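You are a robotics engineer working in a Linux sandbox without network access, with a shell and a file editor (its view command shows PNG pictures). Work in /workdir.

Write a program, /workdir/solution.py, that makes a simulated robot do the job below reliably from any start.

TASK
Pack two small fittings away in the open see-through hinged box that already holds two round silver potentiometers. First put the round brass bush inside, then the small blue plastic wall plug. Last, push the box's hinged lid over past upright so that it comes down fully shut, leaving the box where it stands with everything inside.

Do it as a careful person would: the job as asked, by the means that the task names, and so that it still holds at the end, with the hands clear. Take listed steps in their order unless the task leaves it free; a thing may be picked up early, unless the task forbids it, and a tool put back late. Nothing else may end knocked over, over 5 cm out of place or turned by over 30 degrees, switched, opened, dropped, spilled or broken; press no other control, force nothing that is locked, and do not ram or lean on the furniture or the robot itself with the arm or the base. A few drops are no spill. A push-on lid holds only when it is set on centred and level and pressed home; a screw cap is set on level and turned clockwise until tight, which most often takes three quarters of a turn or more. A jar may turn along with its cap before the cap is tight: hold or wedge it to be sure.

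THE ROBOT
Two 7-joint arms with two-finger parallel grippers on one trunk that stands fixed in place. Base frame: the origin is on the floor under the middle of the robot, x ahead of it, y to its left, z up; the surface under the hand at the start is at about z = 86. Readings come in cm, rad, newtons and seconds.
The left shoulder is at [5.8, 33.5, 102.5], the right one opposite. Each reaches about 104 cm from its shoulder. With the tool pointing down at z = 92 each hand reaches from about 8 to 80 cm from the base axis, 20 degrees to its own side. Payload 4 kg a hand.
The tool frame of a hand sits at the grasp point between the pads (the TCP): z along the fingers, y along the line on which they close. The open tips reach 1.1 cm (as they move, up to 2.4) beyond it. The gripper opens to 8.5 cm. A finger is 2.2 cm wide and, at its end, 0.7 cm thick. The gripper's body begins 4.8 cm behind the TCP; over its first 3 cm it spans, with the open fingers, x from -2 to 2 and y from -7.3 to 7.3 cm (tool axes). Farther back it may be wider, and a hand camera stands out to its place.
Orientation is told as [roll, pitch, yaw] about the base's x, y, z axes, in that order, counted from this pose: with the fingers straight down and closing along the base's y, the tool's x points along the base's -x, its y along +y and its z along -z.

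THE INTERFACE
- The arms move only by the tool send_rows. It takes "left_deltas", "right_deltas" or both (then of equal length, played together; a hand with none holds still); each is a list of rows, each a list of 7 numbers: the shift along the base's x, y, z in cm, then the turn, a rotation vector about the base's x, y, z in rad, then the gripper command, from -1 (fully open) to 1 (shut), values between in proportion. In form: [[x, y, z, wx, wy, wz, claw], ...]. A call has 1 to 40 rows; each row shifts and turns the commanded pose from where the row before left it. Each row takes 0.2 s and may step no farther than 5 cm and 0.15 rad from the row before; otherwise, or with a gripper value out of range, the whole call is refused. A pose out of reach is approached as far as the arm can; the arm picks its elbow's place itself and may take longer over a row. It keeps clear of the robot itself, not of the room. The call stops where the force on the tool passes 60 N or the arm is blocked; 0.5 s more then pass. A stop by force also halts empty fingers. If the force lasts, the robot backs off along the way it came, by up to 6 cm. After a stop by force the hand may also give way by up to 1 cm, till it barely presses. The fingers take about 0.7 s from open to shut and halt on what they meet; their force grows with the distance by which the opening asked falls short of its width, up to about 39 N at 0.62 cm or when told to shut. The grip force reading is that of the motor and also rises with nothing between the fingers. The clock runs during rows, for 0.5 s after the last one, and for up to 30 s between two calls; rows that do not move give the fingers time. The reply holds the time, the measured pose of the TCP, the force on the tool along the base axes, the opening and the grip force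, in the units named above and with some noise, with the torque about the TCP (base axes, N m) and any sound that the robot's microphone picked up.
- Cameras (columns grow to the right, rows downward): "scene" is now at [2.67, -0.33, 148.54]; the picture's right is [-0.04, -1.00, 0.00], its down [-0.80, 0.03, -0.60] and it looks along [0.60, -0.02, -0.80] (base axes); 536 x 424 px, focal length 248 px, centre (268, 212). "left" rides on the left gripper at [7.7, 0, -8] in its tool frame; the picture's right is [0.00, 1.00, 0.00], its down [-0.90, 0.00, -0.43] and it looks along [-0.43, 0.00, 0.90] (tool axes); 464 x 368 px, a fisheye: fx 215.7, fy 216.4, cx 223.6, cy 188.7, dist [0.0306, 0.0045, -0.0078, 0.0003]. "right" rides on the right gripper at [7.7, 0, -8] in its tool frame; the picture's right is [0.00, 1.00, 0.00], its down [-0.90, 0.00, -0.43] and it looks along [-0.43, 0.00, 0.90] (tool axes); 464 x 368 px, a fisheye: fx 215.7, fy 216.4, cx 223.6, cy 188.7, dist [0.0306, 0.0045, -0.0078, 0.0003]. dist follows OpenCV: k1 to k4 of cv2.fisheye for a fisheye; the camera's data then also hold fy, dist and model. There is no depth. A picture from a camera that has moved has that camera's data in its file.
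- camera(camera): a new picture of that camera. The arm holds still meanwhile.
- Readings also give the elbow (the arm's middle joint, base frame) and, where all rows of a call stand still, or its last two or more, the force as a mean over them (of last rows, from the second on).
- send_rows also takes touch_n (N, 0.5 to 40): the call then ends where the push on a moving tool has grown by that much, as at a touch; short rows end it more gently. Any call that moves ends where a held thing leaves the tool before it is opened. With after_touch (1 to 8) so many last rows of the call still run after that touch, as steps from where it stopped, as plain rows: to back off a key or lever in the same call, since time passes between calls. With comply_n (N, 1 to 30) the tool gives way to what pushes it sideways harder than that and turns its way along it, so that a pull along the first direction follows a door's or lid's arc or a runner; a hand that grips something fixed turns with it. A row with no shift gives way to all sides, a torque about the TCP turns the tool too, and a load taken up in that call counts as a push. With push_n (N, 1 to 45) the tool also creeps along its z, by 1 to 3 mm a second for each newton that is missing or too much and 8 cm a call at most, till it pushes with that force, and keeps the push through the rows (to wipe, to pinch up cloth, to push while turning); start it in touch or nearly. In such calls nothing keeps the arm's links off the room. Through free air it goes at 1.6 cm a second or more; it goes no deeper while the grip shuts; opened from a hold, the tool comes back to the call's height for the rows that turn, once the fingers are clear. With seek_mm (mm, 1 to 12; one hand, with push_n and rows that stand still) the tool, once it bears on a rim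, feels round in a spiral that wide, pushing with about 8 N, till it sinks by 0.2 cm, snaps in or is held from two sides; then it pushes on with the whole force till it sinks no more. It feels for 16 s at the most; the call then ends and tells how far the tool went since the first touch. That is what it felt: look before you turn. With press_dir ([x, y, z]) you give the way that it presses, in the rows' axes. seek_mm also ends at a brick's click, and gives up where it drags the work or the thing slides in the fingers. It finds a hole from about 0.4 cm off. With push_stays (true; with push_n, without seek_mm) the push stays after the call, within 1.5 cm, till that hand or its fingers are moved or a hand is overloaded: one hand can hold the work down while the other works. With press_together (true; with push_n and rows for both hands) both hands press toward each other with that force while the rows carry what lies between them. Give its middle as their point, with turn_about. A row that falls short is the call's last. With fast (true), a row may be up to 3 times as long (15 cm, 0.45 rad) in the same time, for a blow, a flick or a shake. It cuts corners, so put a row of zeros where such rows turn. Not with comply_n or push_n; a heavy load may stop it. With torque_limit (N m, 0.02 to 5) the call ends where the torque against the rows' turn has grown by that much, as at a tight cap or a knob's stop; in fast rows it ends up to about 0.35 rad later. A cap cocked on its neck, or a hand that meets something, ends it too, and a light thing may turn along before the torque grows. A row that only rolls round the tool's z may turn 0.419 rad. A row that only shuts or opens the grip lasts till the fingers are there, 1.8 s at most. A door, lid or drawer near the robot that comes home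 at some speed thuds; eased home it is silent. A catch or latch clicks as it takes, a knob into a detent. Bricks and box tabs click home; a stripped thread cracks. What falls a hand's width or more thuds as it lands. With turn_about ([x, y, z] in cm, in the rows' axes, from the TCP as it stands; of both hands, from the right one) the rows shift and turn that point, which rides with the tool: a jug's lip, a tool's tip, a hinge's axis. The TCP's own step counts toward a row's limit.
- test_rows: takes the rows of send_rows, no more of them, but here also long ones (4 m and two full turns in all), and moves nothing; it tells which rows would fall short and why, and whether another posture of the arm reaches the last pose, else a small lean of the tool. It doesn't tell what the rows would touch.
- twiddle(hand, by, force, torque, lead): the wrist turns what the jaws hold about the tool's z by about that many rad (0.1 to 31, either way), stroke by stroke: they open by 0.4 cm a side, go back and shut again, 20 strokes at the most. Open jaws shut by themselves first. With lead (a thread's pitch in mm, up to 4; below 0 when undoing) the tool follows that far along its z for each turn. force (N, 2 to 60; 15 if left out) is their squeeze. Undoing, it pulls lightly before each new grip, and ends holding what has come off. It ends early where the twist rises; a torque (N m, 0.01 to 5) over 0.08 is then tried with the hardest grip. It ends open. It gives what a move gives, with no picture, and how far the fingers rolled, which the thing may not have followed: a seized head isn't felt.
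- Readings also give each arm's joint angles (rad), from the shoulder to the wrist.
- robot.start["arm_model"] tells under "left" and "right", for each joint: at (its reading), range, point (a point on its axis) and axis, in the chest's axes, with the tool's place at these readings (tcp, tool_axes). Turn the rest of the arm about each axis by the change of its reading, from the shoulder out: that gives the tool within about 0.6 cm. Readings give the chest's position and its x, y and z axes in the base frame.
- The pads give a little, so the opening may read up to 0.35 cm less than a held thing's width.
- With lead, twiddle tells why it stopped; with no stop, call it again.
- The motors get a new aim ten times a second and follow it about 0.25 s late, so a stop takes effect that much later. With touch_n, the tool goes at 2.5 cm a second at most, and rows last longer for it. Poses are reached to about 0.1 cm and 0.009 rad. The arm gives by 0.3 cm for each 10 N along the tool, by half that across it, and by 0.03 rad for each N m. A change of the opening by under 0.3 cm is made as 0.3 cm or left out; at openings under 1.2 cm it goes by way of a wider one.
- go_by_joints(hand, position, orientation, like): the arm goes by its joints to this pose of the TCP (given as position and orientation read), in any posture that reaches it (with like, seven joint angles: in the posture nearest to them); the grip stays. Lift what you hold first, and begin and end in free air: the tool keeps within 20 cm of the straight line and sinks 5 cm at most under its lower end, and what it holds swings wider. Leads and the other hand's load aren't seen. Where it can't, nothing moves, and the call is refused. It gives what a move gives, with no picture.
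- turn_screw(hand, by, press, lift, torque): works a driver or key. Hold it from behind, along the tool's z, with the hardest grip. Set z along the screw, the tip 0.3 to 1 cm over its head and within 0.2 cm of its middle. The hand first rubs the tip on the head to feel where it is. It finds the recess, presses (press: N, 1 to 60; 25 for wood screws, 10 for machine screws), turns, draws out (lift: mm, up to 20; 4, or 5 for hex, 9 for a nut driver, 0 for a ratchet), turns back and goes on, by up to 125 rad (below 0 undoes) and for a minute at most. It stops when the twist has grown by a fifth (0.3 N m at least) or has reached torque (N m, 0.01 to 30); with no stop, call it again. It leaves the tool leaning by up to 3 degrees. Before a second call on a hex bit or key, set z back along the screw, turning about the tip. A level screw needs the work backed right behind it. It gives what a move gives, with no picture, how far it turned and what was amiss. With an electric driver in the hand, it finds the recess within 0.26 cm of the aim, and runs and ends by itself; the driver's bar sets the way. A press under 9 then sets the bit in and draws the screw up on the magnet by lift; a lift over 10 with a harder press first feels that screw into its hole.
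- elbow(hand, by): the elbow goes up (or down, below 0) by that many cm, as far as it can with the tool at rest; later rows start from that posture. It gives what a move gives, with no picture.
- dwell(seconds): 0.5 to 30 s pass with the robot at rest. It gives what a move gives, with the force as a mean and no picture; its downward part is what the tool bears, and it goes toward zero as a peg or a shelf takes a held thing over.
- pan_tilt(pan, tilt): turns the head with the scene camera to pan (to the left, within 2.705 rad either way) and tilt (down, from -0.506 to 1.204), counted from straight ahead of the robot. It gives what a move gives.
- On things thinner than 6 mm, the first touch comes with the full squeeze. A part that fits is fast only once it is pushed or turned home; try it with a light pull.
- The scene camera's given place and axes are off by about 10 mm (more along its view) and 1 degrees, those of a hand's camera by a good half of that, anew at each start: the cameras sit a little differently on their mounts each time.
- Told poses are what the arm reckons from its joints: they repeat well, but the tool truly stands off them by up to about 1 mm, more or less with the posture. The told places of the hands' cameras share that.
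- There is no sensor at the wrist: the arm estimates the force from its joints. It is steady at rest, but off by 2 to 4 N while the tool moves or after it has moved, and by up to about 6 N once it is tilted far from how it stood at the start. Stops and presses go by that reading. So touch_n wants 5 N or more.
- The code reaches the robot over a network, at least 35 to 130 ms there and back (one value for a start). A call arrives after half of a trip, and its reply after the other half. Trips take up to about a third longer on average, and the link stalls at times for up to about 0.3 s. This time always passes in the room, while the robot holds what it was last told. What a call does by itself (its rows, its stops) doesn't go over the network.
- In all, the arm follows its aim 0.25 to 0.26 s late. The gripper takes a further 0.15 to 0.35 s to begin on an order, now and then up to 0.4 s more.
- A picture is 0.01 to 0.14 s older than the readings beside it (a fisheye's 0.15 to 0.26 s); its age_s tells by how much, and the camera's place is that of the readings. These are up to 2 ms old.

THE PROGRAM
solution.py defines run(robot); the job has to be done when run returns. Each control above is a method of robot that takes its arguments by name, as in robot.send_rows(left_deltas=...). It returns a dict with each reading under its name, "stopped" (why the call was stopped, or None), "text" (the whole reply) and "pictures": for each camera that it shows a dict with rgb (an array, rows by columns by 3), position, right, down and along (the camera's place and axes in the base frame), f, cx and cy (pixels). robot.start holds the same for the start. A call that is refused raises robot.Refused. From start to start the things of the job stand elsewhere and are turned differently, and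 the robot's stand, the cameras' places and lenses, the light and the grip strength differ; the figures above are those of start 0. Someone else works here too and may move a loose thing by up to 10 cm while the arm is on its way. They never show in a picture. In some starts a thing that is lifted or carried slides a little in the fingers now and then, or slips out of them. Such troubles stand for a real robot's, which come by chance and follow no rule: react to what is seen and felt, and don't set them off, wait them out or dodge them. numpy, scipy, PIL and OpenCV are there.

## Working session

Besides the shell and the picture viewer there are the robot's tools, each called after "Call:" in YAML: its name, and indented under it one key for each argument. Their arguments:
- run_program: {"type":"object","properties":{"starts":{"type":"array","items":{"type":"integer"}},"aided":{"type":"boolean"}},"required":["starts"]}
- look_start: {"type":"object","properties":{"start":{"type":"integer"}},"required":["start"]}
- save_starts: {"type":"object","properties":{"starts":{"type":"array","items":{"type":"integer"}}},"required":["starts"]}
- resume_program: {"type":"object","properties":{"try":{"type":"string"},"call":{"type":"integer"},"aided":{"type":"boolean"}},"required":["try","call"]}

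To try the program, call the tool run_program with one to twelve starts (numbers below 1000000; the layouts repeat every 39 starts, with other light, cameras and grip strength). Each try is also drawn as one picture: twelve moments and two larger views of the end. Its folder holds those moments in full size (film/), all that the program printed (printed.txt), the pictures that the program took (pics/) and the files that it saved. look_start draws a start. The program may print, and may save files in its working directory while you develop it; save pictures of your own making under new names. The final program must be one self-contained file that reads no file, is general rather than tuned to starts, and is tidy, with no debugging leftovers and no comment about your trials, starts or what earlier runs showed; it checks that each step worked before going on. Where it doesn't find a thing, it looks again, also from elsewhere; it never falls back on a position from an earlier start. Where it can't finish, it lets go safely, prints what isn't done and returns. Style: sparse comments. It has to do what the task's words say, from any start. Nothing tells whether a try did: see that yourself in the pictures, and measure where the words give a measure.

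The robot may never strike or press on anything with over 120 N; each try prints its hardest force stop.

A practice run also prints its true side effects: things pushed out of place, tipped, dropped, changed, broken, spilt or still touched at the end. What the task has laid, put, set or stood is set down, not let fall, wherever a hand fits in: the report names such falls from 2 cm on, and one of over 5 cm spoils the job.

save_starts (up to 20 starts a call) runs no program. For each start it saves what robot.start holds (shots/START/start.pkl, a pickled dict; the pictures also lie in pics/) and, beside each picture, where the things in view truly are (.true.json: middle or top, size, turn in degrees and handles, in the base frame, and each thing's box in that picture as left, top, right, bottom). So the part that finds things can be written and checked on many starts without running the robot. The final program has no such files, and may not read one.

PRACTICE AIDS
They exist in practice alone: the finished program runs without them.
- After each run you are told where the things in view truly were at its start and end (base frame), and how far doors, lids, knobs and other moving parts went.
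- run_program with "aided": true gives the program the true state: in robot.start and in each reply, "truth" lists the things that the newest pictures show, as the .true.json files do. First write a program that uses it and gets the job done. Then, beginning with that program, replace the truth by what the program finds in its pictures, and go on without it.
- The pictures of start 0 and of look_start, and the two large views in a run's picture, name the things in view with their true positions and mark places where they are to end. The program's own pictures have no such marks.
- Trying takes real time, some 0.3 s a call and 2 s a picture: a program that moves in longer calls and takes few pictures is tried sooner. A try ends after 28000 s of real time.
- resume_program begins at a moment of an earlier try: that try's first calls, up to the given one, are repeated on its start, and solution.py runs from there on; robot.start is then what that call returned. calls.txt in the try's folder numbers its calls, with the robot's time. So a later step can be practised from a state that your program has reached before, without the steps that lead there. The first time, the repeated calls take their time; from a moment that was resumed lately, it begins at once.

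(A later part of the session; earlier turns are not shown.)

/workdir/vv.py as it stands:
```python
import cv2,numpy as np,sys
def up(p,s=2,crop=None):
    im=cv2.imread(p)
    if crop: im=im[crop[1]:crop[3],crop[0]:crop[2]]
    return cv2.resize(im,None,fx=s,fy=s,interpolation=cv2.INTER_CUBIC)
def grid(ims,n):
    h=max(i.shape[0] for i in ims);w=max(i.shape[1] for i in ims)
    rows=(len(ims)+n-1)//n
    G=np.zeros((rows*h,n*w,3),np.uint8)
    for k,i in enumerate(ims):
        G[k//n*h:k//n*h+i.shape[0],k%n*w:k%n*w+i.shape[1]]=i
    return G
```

View /workdir/v/a.png

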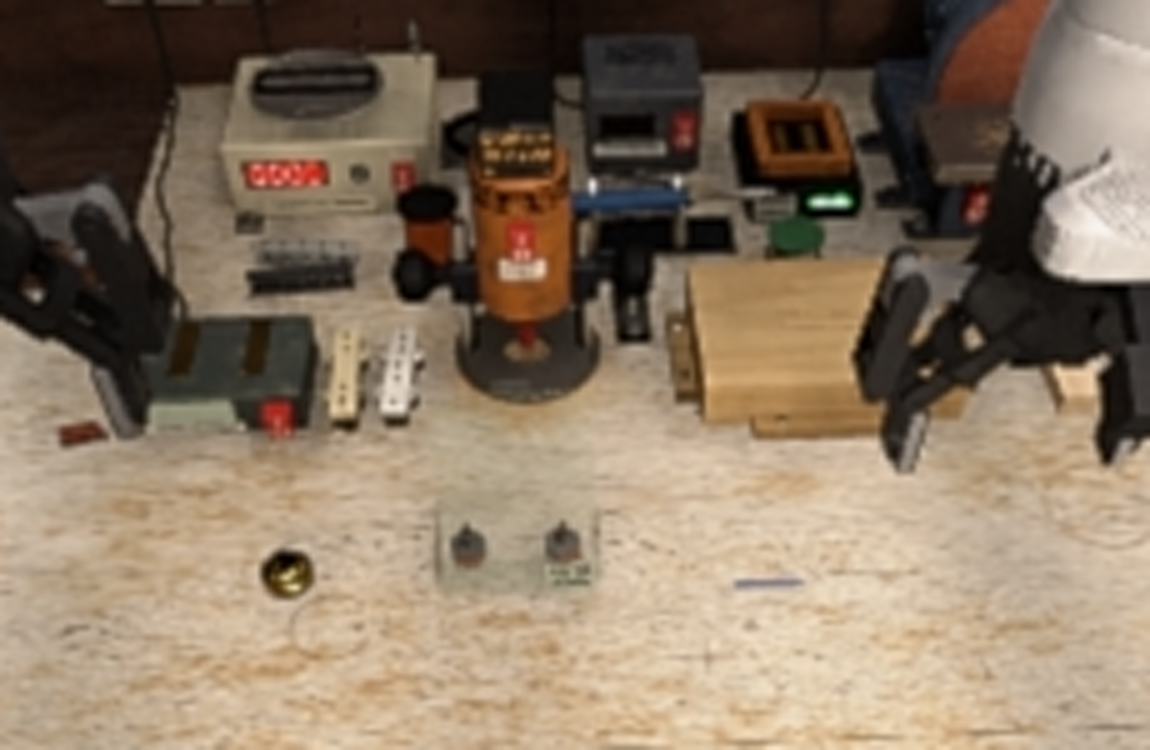

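View /workdir/v/b.png

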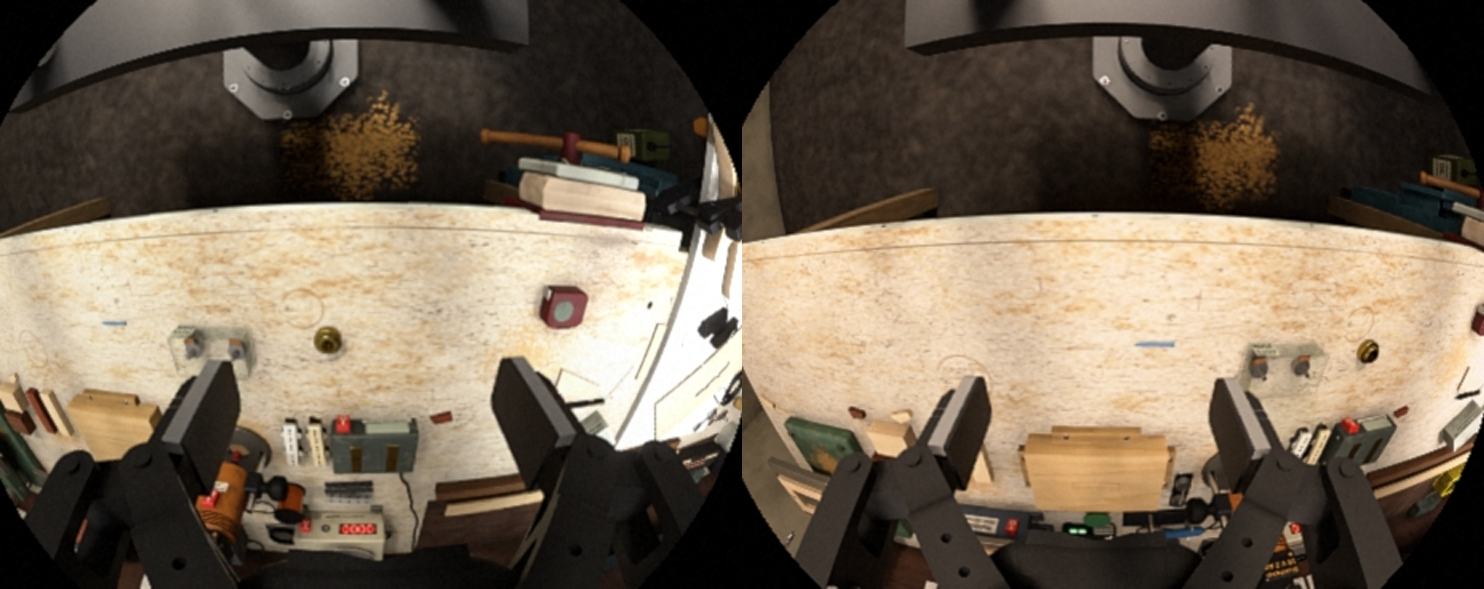

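View /workdir/v/c.png

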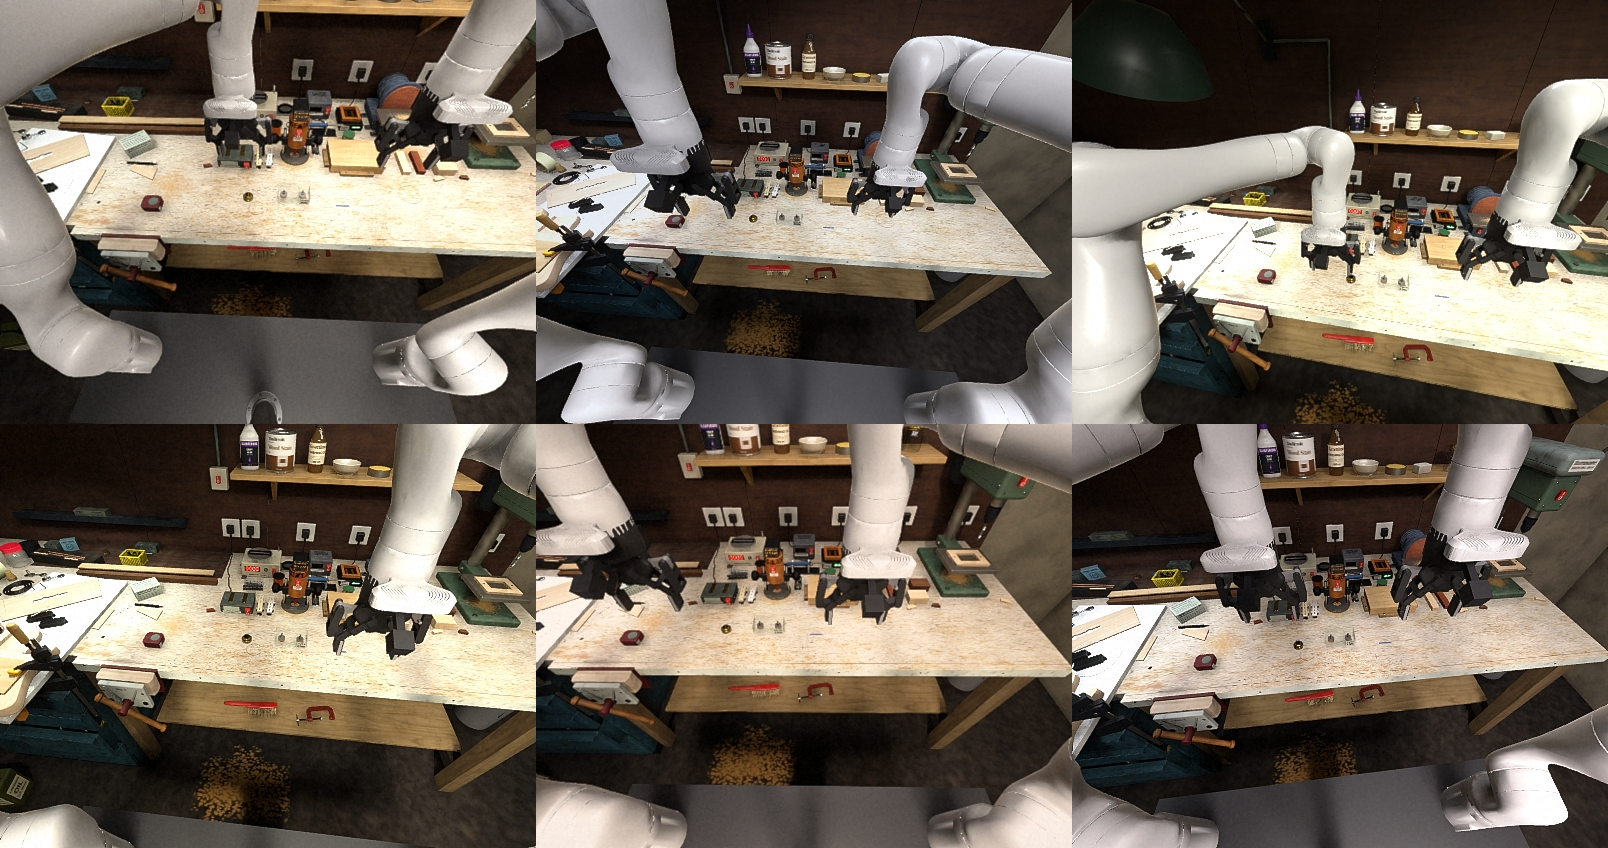

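```bash
cd /workdir; python3 -c "
import pickle
for i in range(0,39,4):
    s=pickle.load(open(f'shots/{i}/start.pkl','rb'))
    for c in ('left','right','scene'):
        p=s['pictures'][c]; print(i,c,p['f'],p.get('fy'),p['cx'],p['cy'],p.get('dist'),p['rgb'].shape, (p['position']-s[c+'_position']).round(2) if c!='scene' else p['position'],p['along'])
"
cat > solution.py <<'E'
import numpy as np, pickle
from scipy.spatial.transform import Rotation as Rot
R0=np.diag([-1.,1,-1])
class B:
    def __init__(s,robot):
        s.r=robot; s.last=robot.start; s.grip={'left':-1,'right':-1}; s.shots=[]
    def pose(s,h):
        return np.array(s.last[h+'_position']), Rot.from_euler('xyz',s.last[h+'_orientation'])
    def move(s,h,p,rpy=(0,0,0),g=None,step=3.0,**kw):
        p0,r0=s.pose(h)
        if g is not None: s.grip[h]=g
        d=np.array(p)-p0; w=(Rot.from_euler('xyz',rpy)*r0.inv()).as_rotvec()
        n=int(max(1,np.ceil(np.linalg.norm(d)/step),np.ceil(np.linalg.norm(w)/0.13)))
        rows=[[*(d/n),*(w/n),s.grip[h]]]*n+[[0,0,0,0,0,0,s.grip[h]]]*2
        rows=[[float(x) for x in r] for r in rows]
        s.last=s.r.send_rows(**{h+'_deltas':rows},**kw)
        print(h,np.round(p,2),rpy,'->',s.last[h+'_position'],s.last[h+'_orientation'],s.last[h+'_opening'],s.last[h+'_force'],s.last['stopped'],list(s.last.get('pictures',{})),s.last['clock'])
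    def shot(s,c):
        r=s.r.camera(camera=c); s.last=r; s.shots.append(r); return r
def T(r,n):
    return [t for t in r['truth'] if t['name']==n][0]
def run(robot):
    b=B(robot)
    print(robot.start['truth'] if isinstance(robot.start['truth'],dict) else len(robot.start['truth']))
    box=np.array(T(robot.start,'clear parts box')['centre']); bush=np.array(T(robot.start,'brass guide bush')['centre']); plug=np.array(T(robot.start,'blue wall plug')['centre'])
    b.move('right',[35,-35,112])
    print(b.last['text'])
    b.move('left',[box[0]-2,box[1],106]); b.shot('left'); print(b.last['text'])
    b.move('left',[box[0]+4,box[1],101]); b.shot('left')
    b.move('left',[box[0]-2,box[1],98]); b.shot('left')
    b.move('left',[box[0]-2,box[1],94]); b.shot('left')
    b.move('left',[box[0]-8,box[1],94],(0,-0.4,0)); b.shot('left')
    b.move('left',[box[0]-2,box[1],101],(0,0,0)); 
    b.move('left',[box[0]-2,box[1],101],(0,0,-1.0)); b.shot('left')
    b.move('left',[box[0]-2,box[1],101],(0,0,-1.57)); b.shot('left')
    b.move('left',[box[0]-2,box[1],101],(0,0,1.0)); b.shot('left')
    b.move('left',[bush[0],bush[1],101],(0,0,0)); b.shot('left')
    b.move('left',[bush[0]+4,bush[1],94],(0,0,0)); b.shot('left')
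    b.move('left',[bush[0],bush[1],88.5],(0,0,0)); b.shot('left')
    b.move('left',[bush[0]-6,bush[1],89.5],(0,-0.6,0)); b.shot('left')
    b.move('left',[bush[0],bush[1],94],(0,0,0),g=0); b.shot('left')
    b.move('left',[bush[0],bush[1],94],(0,0,0),g=0.5); b.shot('left')
    b.move('left',[bush[0],bush[1],94],(0,0,0),g=1); b.shot('left')
    b.move('left',[40,35,110],(0,0,0),g=-1)
    b.move('right',[plug[0],plug[1],100]); b.shot('right')
    b.move('right',[plug[0],plug[1],92],(0,0,1.57)); b.shot('right')
    b.move('right',[plug[0],plug[1],89],(0,0,1.57),g=0.5); b.shot('right')
    b.move('right',[plug[0],plug[1],100],(0,0,1.57),g=0.5); b.shot('scene')
    pickle.dump(b.shots,open('shots.pkl','wb'))
E
```

```text
0 left 215.7 216.4 223.6 188.7 [ 0.0306  0.0045 -0.0078  0.0003] (368, 464, 3) [-7.69 -0.02  8.03] [ 0.4305 -0.0015 -0.9026]
0 right 215.7 216.4 223.6 188.7 [ 0.0306  0.0045 -0.0078  0.0003] (368, 464, 3) [-7.64  0.03  7.97] [ 4.288e-01 -3.000e-04 -9.034e-01]
0 scene 247.7 None 268.0 212.0 None (424, 536, 3) [  2.67  -0.33 148.54] [ 0.5961 -0.024  -0.8025]
4 left 215.7 216.4 223.6 188.7 [ 0.0306  0.0045 -0.0078  0.0003] (368, 464, 3) [-7.66  0.06  8.03] [ 0.4306  0.     -0.9025]
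4 right 215.7 216.4 223.6 188.7 [ 0.0306  0.0045 -0.0078  0.0003] (368, 464, 3) [-7.72  0.04  7.97] [ 0.4312  0.0011 -0.9022]
4 scene 267.1 None 268.0 212.0 None (424, 536, 3) [  3.65  -1.47 150.09] [ 0.7185 -0.1142 -0.6861]
8 left 215.7 216.4 223.6 188.7 [ 0.0306  0.0045 -0.0078  0.0003] (368, 464, 3) [-7.69  0.07  8.07] [ 0.4298  0.0015 -0.9029]
8 right 215.7 216.4 223.6 188.7 [ 0.0306  0.0045 -0.0078  0.0003] (368, 464, 3) [-7.71  0.01  7.95] [ 0.4298 -0.     -0.9029]
8 scene 234.2 None 268.0 212.0 None (424, 536, 3) [  3.53   3.31 150.75] [ 0.7271  0.2635 -0.634 ]
12 left 215.7 216.4 223.6 188.7 [ 0.0306  0.0045 -0.0078  0.0003] (368, 464, 3) [-7.77 -0.02  8.04] [ 4.315e-01  7.000e-04 -9.021e-01]
12 right 215.7 216.4 223.6 188.7 [ 0.0306  0.0045 -0.0078  0.0003] (368, 464, 3) [-7.69 -0.05  7.97] [ 4.310e-01  2.000e-04 -9.024e-01]
12 scene 272.6 None 268.0 212.0 None (424, 536, 3) [  2.95   1.39 149.04] [ 0.634   0.1032 -0.7664]
16 left 215.7 216.4 223.6 188.7 [ 0.0306  0.0045 -0.0078  0.0003] (368, 464, 3) [-7.64 -0.09  8.03] [ 4.307e-01  7.000e-04 -9.024e-01]
16 right 215.7 216.4 223.6 188.7 [ 0.0306  0.0045 -0.0078  0.0003] (368, 464, 3) [-7.68  0.01  7.96] [ 0.4322  0.0012 -0.9017]
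16 scene 201.9 None 268.0 212.0 None (424, 536, 3) [  2.91  -2.86 149.48] [ 0.6446 -0.217  -0.733 ]
20 left 215.7 216.4 223.6 188.7 [ 0.0306  0.0045 -0.0078  0.0003] (368, 464, 3) [-7.73  0.05  8.05] [ 0.4296 -0.0019 -0.9031]
20 right 215.7 216.4 223.6 188.7 [ 0.0306  0.0045 -0.0078  0.0003] (368, 464, 3) [-7.74 -0.05  7.97] [ 4.308e-01 -4.000e-04 -9.024e-01]
20 scene 244.5 None 268.0 212.0 None (424, 536, 3) [ 3.2000e+00 -5.0000e-02  1.4921e+02] [ 0.6577 -0.0037 -0.7533]
24 left 215.7 216.4 223.6 188.7 [ 0.0306  0.0045 -0.0078  0.0003] (368, 464, 3) [-7.77  0.02  8.05] [ 4.306e-01 -8.000e-04 -9.025e-01]
24 right 215.7 216.4 223.6 188.7 [ 0.0306  0.0045 -0.0078  0.0003] (368, 464, 3) [-7.74 -0.02  7.96] [ 0.4306 -0.001  -0.9026]
24 scene 219.2 None 268.0 212.0 None (424, 536, 3) [  3.42   1.34 149.68] [ 0.689   0.1022 -0.7175]
28 left 215.7 216.4 223.6 188.7 [ 0.0306  0.0045 -0.0078  0.0003] (368, 464, 3) [-7.67  0.04  8.03] [ 0.43    0.001  -0.9029]
28 right 215.7 216.4 223.6 188.7 [ 0.0306  0.0045 -0.0078  0.0003] (368, 464, 3) [-7.71  0.01  7.99] [ 4.299e-01 -4.000e-04 -9.029e-01]
28 scene 261.2 None 268.0 212.0 None (424, 536, 3) [  3.36  -1.51 149.63] [ 0.683  -0.115  -0.7213]
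32 left 215.7 216.4 223.6 188.7 [ 0.0306  0.0045 -0.0078  0.0003] (368, 464, 3) [-7.7   0.1   8.07] [ 0.4301  0.0012 -0.9028]
32 right 215.7 216.4 223.6 188.7 [ 0.0306  0.0045 -0.0078  0.0003] (368, 464, 3) [-7.77  0.    7.93] [ 4.309e-01  1.000e-04 -9.024e-01]
32 scene 266.7 None 268.0 212.0 None (424, 536, 3) [ 4.0100e+00 -1.4000e-01  1.5055e+02] [ 0.7596 -0.0113 -0.6502]
36 left 215.7 216.4 223.6 188.7 [ 0.0306  0.0045 -0.0078  0.0003] (368, 464, 3) [-7.76  0.06  8.04] [ 0.4289 -0.0021 -0.9033]
36 right 215.7 216.4 223.6 188.7 [ 0.0306  0.0045 -0.0078  0.0003] (368, 464, 3) [-7.73 -0.04  7.98] [ 0.4281 -0.0025 -0.9038]
36 scene 205.3 None 268.0 212.0 None (424, 536, 3) [  4.49  -1.58 151.95] [ 0.8333 -0.1304 -0.5372]
```

Call:
run_program:
  starts: [0]
  aided: true

```text
start 0: the program crashed; ended at 6 s after 3 calls; force stops 0; side effects: none; picture: runs/003_start0/film.png
truly, at the start (base frame, cm): brass guide bush middle [56.0, 18.0, 86.9], turned -90.0 degrees; clear parts box middle [57.0, 3.0, 87.8], turned -90.0 degrees; blue wall plug middle [54.0, -13.3, 86.2], turned -90.0 degrees; clear box lid middle [61.8, 3.0, 92.5], turned to 120.0 degrees (shut 0.0, open 120.0); volume potentiometer middle [57.0, -0.1, 87.3], turned -74.0 degrees; volume potentiometer middle [57.0, 6.2, 87.3], turned -90.0 degrees; tape hook middle [49.3, 45.2, 87.2], slid to -0.0 (shut 0.0, open 4.5); tester switch middle [68.9, 19.6, 88.0], turned to -12.0 degrees (shut -12.0, open 12.0); router switch middle [73.6, 2.0, 98.9], turned to -12.0 degrees (shut -12.0, open 12.0); small tape measure middle [51.5, 48.4, 87.3], turned -90.0 degrees; ash practice blank middle [76.0, -20.0, 87.9], turned -90.0 degrees; router battery middle [77.5, 2.0, 105.0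], turned -90.0 degrees; mahogany chip middle [70.0, 34.0, 86.5], turned -75.0 degrees; coil tester middle [74.0, 24.0, 88.1], turned -90.0 degrees; router motor middle [77.5, 2.0, 96.1], slid to -0.0 (shut 0.0, open 2.2); maple brace middle [74.2, -38.0, 86.9], turned -90.0 degrees
truly, at the end (base frame, cm): brass guide bush middle [56.0, 18.0, 86.9], turned -90.0 degrees; clear parts box middle [57.0, 3.0, 87.8], turned -90.0 degrees; blue wall plug middle [54.0, -13.3, 86.2], turned -90.0 degrees; clear box lid middle [61.8, 3.0, 92.5], turned to 120.0 degrees (shut 0.0, open 120.0); volume potentiometer middle [57.0, -0.1, 87.3], turned -74.0 degrees; volume potentiometer middle [57.0, 6.2, 87.3], turned -90.0 degrees; router switch middle [73.6, 2.0, 98.9], turned to -12.0 degrees (shut -12.0, open 12.0); router motor middle [77.5, 2.0, 96.1], slid to -0.0 (shut 0.0, open 2.2); router bit middle [77.5, 2.0, 90.2], turned to -0.0 degrees (shut 0.0, open 360.0); tester switch middle [68.9, 19.6, 88.0], turned to -12.0 degrees (shut -12.0, open 12.0); white spare pickup middle [74.5, 11.5, 87.0], turned -3.0 degrees; cordless plunge router middle [77.5, 2.0, 92.0], turned -90.0 degrees; cream spare pickup middle [74.5, 15.5, 87.0], turned 2.0 degrees; coil tester middle [74.0, 24.0, 88.1], turned -90.0 degrees; wired control plate middle [83.2, -6.2, 86.8], turned 0.0 degrees; ash practice blank middle [76.0, -20.0, 87.9], turned -90.0 degrees
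truly, parts that move: clear box lid turns from 0 (shut) to 120 (open) degrees: 120 at the start, 120 to 120 on the way, 120 at the end; tape hook slides from 0 (shut) to 45 (open) mm: -0 at the start, -0 to -0 on the way, -0 at the end; tester switch turns from -12 (shut) to 12 (open) degrees: -12 at the start, -12 to -12 on the way, -12 at the end; router switch turns from -12 (shut) to 12 (open) degrees: -12 at the start, -12 to -12 on the way, -12 at the end; router motor slides from 0 (shut) to 22 (open) mm: -0 at the start, -0 to -0 on the way, -0 at the end; router bit turns from 0 (shut) to 360 (open) degrees: -0 at the start, -0 to -0 on the way, -0 at the end
16
right [ 35 -35 112] (0, 0, 0) -> [34.96, -35.02, 112.01] [0.0, -0.002, 0.0] 8.51 [-0.5, -0.2, 2.0] None [] 3.7
clock: 3.7
left_position: [40.51, 21.74, 115.49]
left_orientation: [-0.002, -0.002, 0.0]
left_force: [2.0, 0.9, -0.2]
left_mean force: [1.74, 0.94, -0.49]
left_wrist_torque: [-0.17, 0.33, -0.08]
left_opening: 8.51
left_finger_force: 0.1
left_joint angles: [-0.396, 0.199, -0.895, 1.363, 0.155, 1.649, 2.665]
left_elbow: [12.89, 36.7, 143.79]
right_position: [34.96, -35.02, 112.01]
right_orientation: [0.0, -0.002, 0.0]
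right_force: [-0.5, -0.2, 2.0]
right_mean force: [-0.64, -0.82, 2.04]
right_wrist_torque: [0.15, -0.18, -0.01]
right_opening: 8.51
right_finger_force: 0.0
right_joint angles: [-1.646, 0.211, -1.808, 1.651, 0.206, 1.539, 2.969]
right_elbow: [4.11, -41.12, 143.8]
right joints allow a turn about the tool's z of: [6.283, -1.047]
chest position: [-0.0, 0.01, 102.47]
chest axes: [[1.0, 0.0, 0.0], [0.0, 1.0, 0.0], [0.0, 0.0, 1.0]]
head pan, tilt: [-0.04, 0.932]
left [ 55.   3. 106.] (0, 0, 0) -> [54.94, 3.01, 106.04] [-0.002, -0.002, 0.0] 8.51 [-0.2, -0.2, -0.4] None [] 6.4
taken
Traceback (most recent call last):
  File "solution.py", line 29, in run
    b.move('left',[box[0]+4,box[1],101]); b.shot('left')
    ~~~~~~^^^^^^^^^^^^^^^^^^^^^^^^^^^^^^
  File "solution.py", line 10, in move
    p0,r0=s.pose(h)
          ~~~~~~^^^
  File "solution.py", line 8, in pose
    return np.array(s.last[h+'_position']), Rot.from_euler('xyz',s.last[h+'_orientation'])
                    ~~~~~~^^^^^^^^^^^^^^^
KeyError: 'left_position'
```

```bash
cd /workdir; sed -i "s/r=s.r.camera(camera=c); s.last=r; s.shots.append(r); return r/r=s.r.camera(camera=c); r['before']=s.last; s.shots.append(r); print(list(r)) if len(s.shots)==1 else 0; return r/" solution.py; sed -i "s/print(b.last\['text'\])/pass/" solution.py
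```

```text
(no output)
```

Call:
run_program:
  starts: [0]
  aided: true

```text
start 0: the program ran to its end; ended at 47 s after 41 calls; force stops 0; side effects: none; picture: runs/004_start0/film.png
truly, at the start (base frame, cm): brass guide bush middle [56.0, 18.0, 86.9], turned -90.0 degrees; clear parts box middle [57.0, 3.0, 87.8], turned -90.0 degrees; blue wall plug middle [54.0, -13.3, 86.2], turned -90.0 degrees; clear box lid middle [61.8, 3.0, 92.5], turned to 120.0 degrees (shut 0.0, open 120.0); volume potentiometer middle [57.0, -0.1, 87.3], turned -74.0 degrees; volume potentiometer middle [57.0, 6.2, 87.3], turned -90.0 degrees; tape hook middle [49.3, 45.2, 87.2], slid to -0.0 (shut 0.0, open 4.5); tester switch middle [68.9, 19.6, 88.0], turned to -12.0 degrees (shut -12.0, open 12.0); router switch middle [73.6, 2.0, 98.9], turned to -12.0 degrees (shut -12.0, open 12.0); small tape measure middle [51.5, 48.4, 87.3], turned -90.0 degrees; ash practice blank middle [76.0, -20.0, 87.9], turned -90.0 degrees; router battery middle [77.5, 2.0, 105.0], turned -90.0 degrees; mahogany chip middle [70.0, 34.0, 86.5], turned -75.0 degrees; coil tester middle [74.0, 24.0, 88.1], turned -90.0 degrees; router motor middle [77.5, 2.0, 96.1], slid to -0.0 (shut 0.0, open 2.2); maple brace middle [74.2, -38.0, 86.9], turned -90.0 degrees
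truly, at the end (base frame, cm): brass guide bush middle [56.0, 18.0, 86.9], turned -90.0 degrees; clear parts box middle [57.0, 3.0, 87.8], turned -90.0 degrees; blue wall plug middle [54.0, -13.3, 86.2], turned -90.0 degrees; clear box lid middle [61.8, 3.0, 92.5], turned to 120.0 degrees (shut 0.0, open 120.0); potentiometer shaft middle [57.3, 0.0, 88.7], turned to -0.0 degrees (shut 0.0, open 300.0); volume potentiometer middle [57.0, -0.1, 87.3], turned -74.0 degrees; potentiometer shaft middle [57.3, 6.2, 88.7], turned to -0.0 degrees (shut 0.0, open 300.0); volume potentiometer middle [57.0, 6.2, 87.3], turned -90.0 degrees; beige wood middle [76.0, -17.6, 89.1], slid to 0.0 (shut 0.0, open 1.2); beige wood middle [76.0, -19.2, 89.1], slid to 0.0 (shut 0.0, open 1.2); beige wood middle [76.0, -20.8, 89.1], slid to 0.0 (shut 0.0, open 1.2); ash practice blank middle [76.0, -20.0, 87.9], turned -90.0 degrees; beige wood middle [76.0, -22.4, 89.1], slid to 0.0 (shut 0.0, open 1.2); router switch middle [73.6, 2.0, 98.9], turned to -12.0 degrees (shut -12.0, open 12.0); tape hook middle [49.3, 45.2, 87.2], slid to -0.0 (shut 0.0, open 4.5); router motor middle [77.5, 2.0, 96.1], slid to -0.0 (shut 0.0, open 2.2)
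truly, parts that move: clear box lid turns from 0 (shut) to 120 (open) degrees: 120 at the start, 120 to 120 on the way, 120 at the end; tape hook slides from 0 (shut) to 45 (open) mm: -0 at the start, -0 to -0 on the way, -0 at the end; tester switch turns from -12 (shut) to 12 (open) degrees: -12 at the start, -12 to -12 on the way, -12 at the end; router switch turns from -12 (shut) to 12 (open) degrees: -12 at the start, -12 to -12 on the way, -12 at the end; router motor slides from 0 (shut) to 22 (open) mm: -0 at the start, -0 to -0 on the way, -0 at the end; router bit turns from 0 (shut) to 360 (open) degrees: -0 at the start, -0 to -0 on the way, -0 at the end; potentiometer shaft turns from 0 (shut) to 300 (open) degrees: -0 at the start, -0 to -0 on the way, -0 at the end; potentiometer shaft turns from 0 (shut) to 300 (open) degrees: -0 at the start, -0 to -0 on the way, -0 at the end
] 8.51 [-0.3, 0.0, 2.6] None [] 3.7
left [ 55.   3. 106.] (0, 0, 0) -> [54.94, 2.93, 106.01] [-0.002, -0.002, 0.0] 8.51 [-0.1, 0.9, 0.1] None [] 6.4
['stopped', 'text', 'taken', 'truth', 'pictures', 'before']
left [ 61.   3. 101.] (0, 0, 0) -> [61.0, 3.01, 101.01] [-0.002, -0.002, 0.0] 8.51 [0.3, -0.7, 1.1] None [] 8.0
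left [55.  3. 98.] (0, 0, 0) -> [55.04, 3.07, 98.06] [0.003, 0.004, 0.002] 8.51 [0.2, -0.6, 0.9] None [] 9.6
left [55.  3. 94.] (0, 0, 0) -> [55.01, 2.96, 93.99] [0.003, 0.004, 0.002] 8.51 [0.2, 1.0, 0.7] None [] 11.0
left [49.  3. 94.] (0, -0.4, 0) -> [48.98, 3.0, 93.95] [-0.002, -0.4, -0.004] 8.51 [0.1, -0.2, 0.9] None [] 12.8
left [ 55.   3. 101.] (0, 0, 0) -> [55.07, 3.0, 100.97] [0.0, 0.0, 0.004] 8.51 [-0.2, 0.6, 0.8] None [] 14.6
left [ 55.   3. 101.] (0, 0, -1.0) -> [54.94, 3.01, 101.0] [0.002, -0.005, -1.002] 8.51 [0.2, -1.0, -0.4] None [] 17.3
left [ 55.   3. 101.] (0, 0, -1.57) -> [54.87, 2.98, 101.03] [0.0, -0.005, -1.138] 8.51 [0.0, 1.1, 0.5] None [] 18.6
left [ 55.   3. 101.] (0, 0, 1.0) -> [55.03, 2.99, 100.96] [0.002, 0.003, 1.002] 8.51 [-0.1, 0.4, 1.0] None [] 23.0
left [ 56.  18. 101.] (0, 0, 0) -> [55.98, 18.07, 101.03] [0.001, -0.004, -0.001] 8.51 [0.2, 0.9, -0.7] None [] 25.6
left [60. 18. 94.] (0, 0, 0) -> [60.07, 17.95, 94.04] [0.003, 0.002, 0.0] 8.51 [0.1, 0.6, -0.1] None [] 27.1
left [56.  18.  88.5] (0, 0, 0) -> [55.89, 18.05, 88.54] [-0.006, 0.0, 0.002] 8.51 [-0.7, -0.5, -0.3] None [] 28.8
left [50.  18.  89.5] (0, -0.6, 0) -> [50.05, 17.99, 89.45] [-0.002, -0.602, 0.004] 8.51 [0.8, 1.7, 0.6] None [] 30.8
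left [56. 18. 94.] (0, 0, 0) -> [55.97, 17.96, 93.98] [0.005, -0.002, -0.009] 4.22 [0.5, 1.1, -1.1] None [] 32.8
left [56. 18. 94.] (0, 0, 0) -> [56.08, 18.02, 93.99] [-0.003, -0.002, 0.0] 2.11 [-0.4, 0.4, 0.2] None [] 34.0
left [56. 18. 94.] (0, 0, 0) -> [55.97, 18.03, 93.99] [-0.003, 0.007, 0.0] 0.0 [0.5, 1.3, -0.3] None [] 35.2
left [ 40  35 110] (0, 0, 0) -> [39.93, 34.99, 110.05] [0.005, -0.003, 0.004] 8.48 [0.1, 0.5, 2.0] None [] 38.2
right [ 54.  -13.3 100. ] (0, 0, 0) -> [53.96, -13.28, 99.89] [-0.001, 0.0, 0.002] 8.51 [0.7, -0.6, 2.0] None [] 41.5
right [ 54.  -13.3  92. ] (0, 0, 1.57) -> [53.88, -13.32, 93.62] [0.0, -0.002, 1.234] 8.51 [-0.3, -0.5, 2.5] None [] 44.5
right [ 54.  -13.3  89. ] (0, 0, 1.57) -> [53.83, -13.31, 93.51] [-0.003, 0.0, 1.234] 2.11 [-0.2, -0.3, 3.1] None [] 46.1
right [ 54.  -13.3 100. ] (0, 0, 1.57) -> [53.72, -13.31, 93.62] [-0.004, 0.0, 1.242] 2.11 [0.2, -1.9, 1.8] None [] 46.9
```

```bash
cd /workdir; ls runs/004_start0 runs/004_start0/pics; cat runs/004_start0/calls.txt | head -8; python3 -c "
from vv import *
import glob
f=sorted(glob.glob('runs/004_start0/pics/*.png'))
f=[x for x in f if '000_' not in x]
print(f)
cv2.imwrite('v/a.png',grid([up(x,1.7) for x in f[:4]],2))
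cv2.imwrite('v/b.png',grid([up(x,1.7) for x in f[4:8]],2))
cv2.imwrite('v/c.png',grid([up(x,1.7) for x in f[8:12]],2))
cv2.imwrite('v/d.png',grid([up(x,1.15) for x in f[12:18]],3))
"
```

```text
runs/004_start0:
calls.txt
film
film.png
pics
printed.txt
shots.pkl
solution.py

runs/004_start0/pics:
000_left.json
000_left.png
000_right.json
000_right.png
000_scene.json
000_scene.png
004_left.json
004_left.png
006_left.json
006_left.png
008_left.json
008_left.png
010_left.json
010_left.png
013_left.json
013_left.png
016_left.json
016_left.png
019_left.json
019_left.png
021_left.json
021_left.png
024_left.json
024_left.png
026_left.json
026_left.png
028_left.json
028_left.png
031_left.json
031_left.png
033_left.json
033_left.png
035_left.json
035_left.png
037_left.json
037_left.png
041_right.json
041_right.png
044_right.json
044_right.png
046_right.json
046_right.png
048_scene.json
048_scene.png
1 3.7 s send_rows
2 6.4 s send_rows
3 6.5 s camera
4 8.0 s send_rows
5 8.0 s camera
6 9.6 s send_rows
7 9.7 s camera
8 11.0 s send_rows
['runs/004_start0/pics/004_left.png', 'runs/004_start0/pics/006_left.png', 'runs/004_start0/pics/008_left.png', 'runs/004_start0/pics/010_left.png', 'runs/004_start0/pics/013_left.png', 'runs/004_start0/pics/016_left.png', 'runs/004_start0/pics/019_left.png', 'runs/004_start0/pics/021_left.png', 'runs/004_start0/pics/024_left.png', 'runs/004_start0/pics/026_left.png', 'runs/004_start0/pics/028_left.png', 'runs/004_start0/pics/031_left.png', 'runs/004_start0/pics/033_left.png', 'runs/004_start0/pics/035_left.png', 'runs/004_start0/pics/037_left.png', 'runs/004_start0/pics/041_right.png', 'runs/004_start0/pics/044_right.png', 'runs/004_start0/pics/046_right.png', 'runs/004_start0/pics/048_scene.png']
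```

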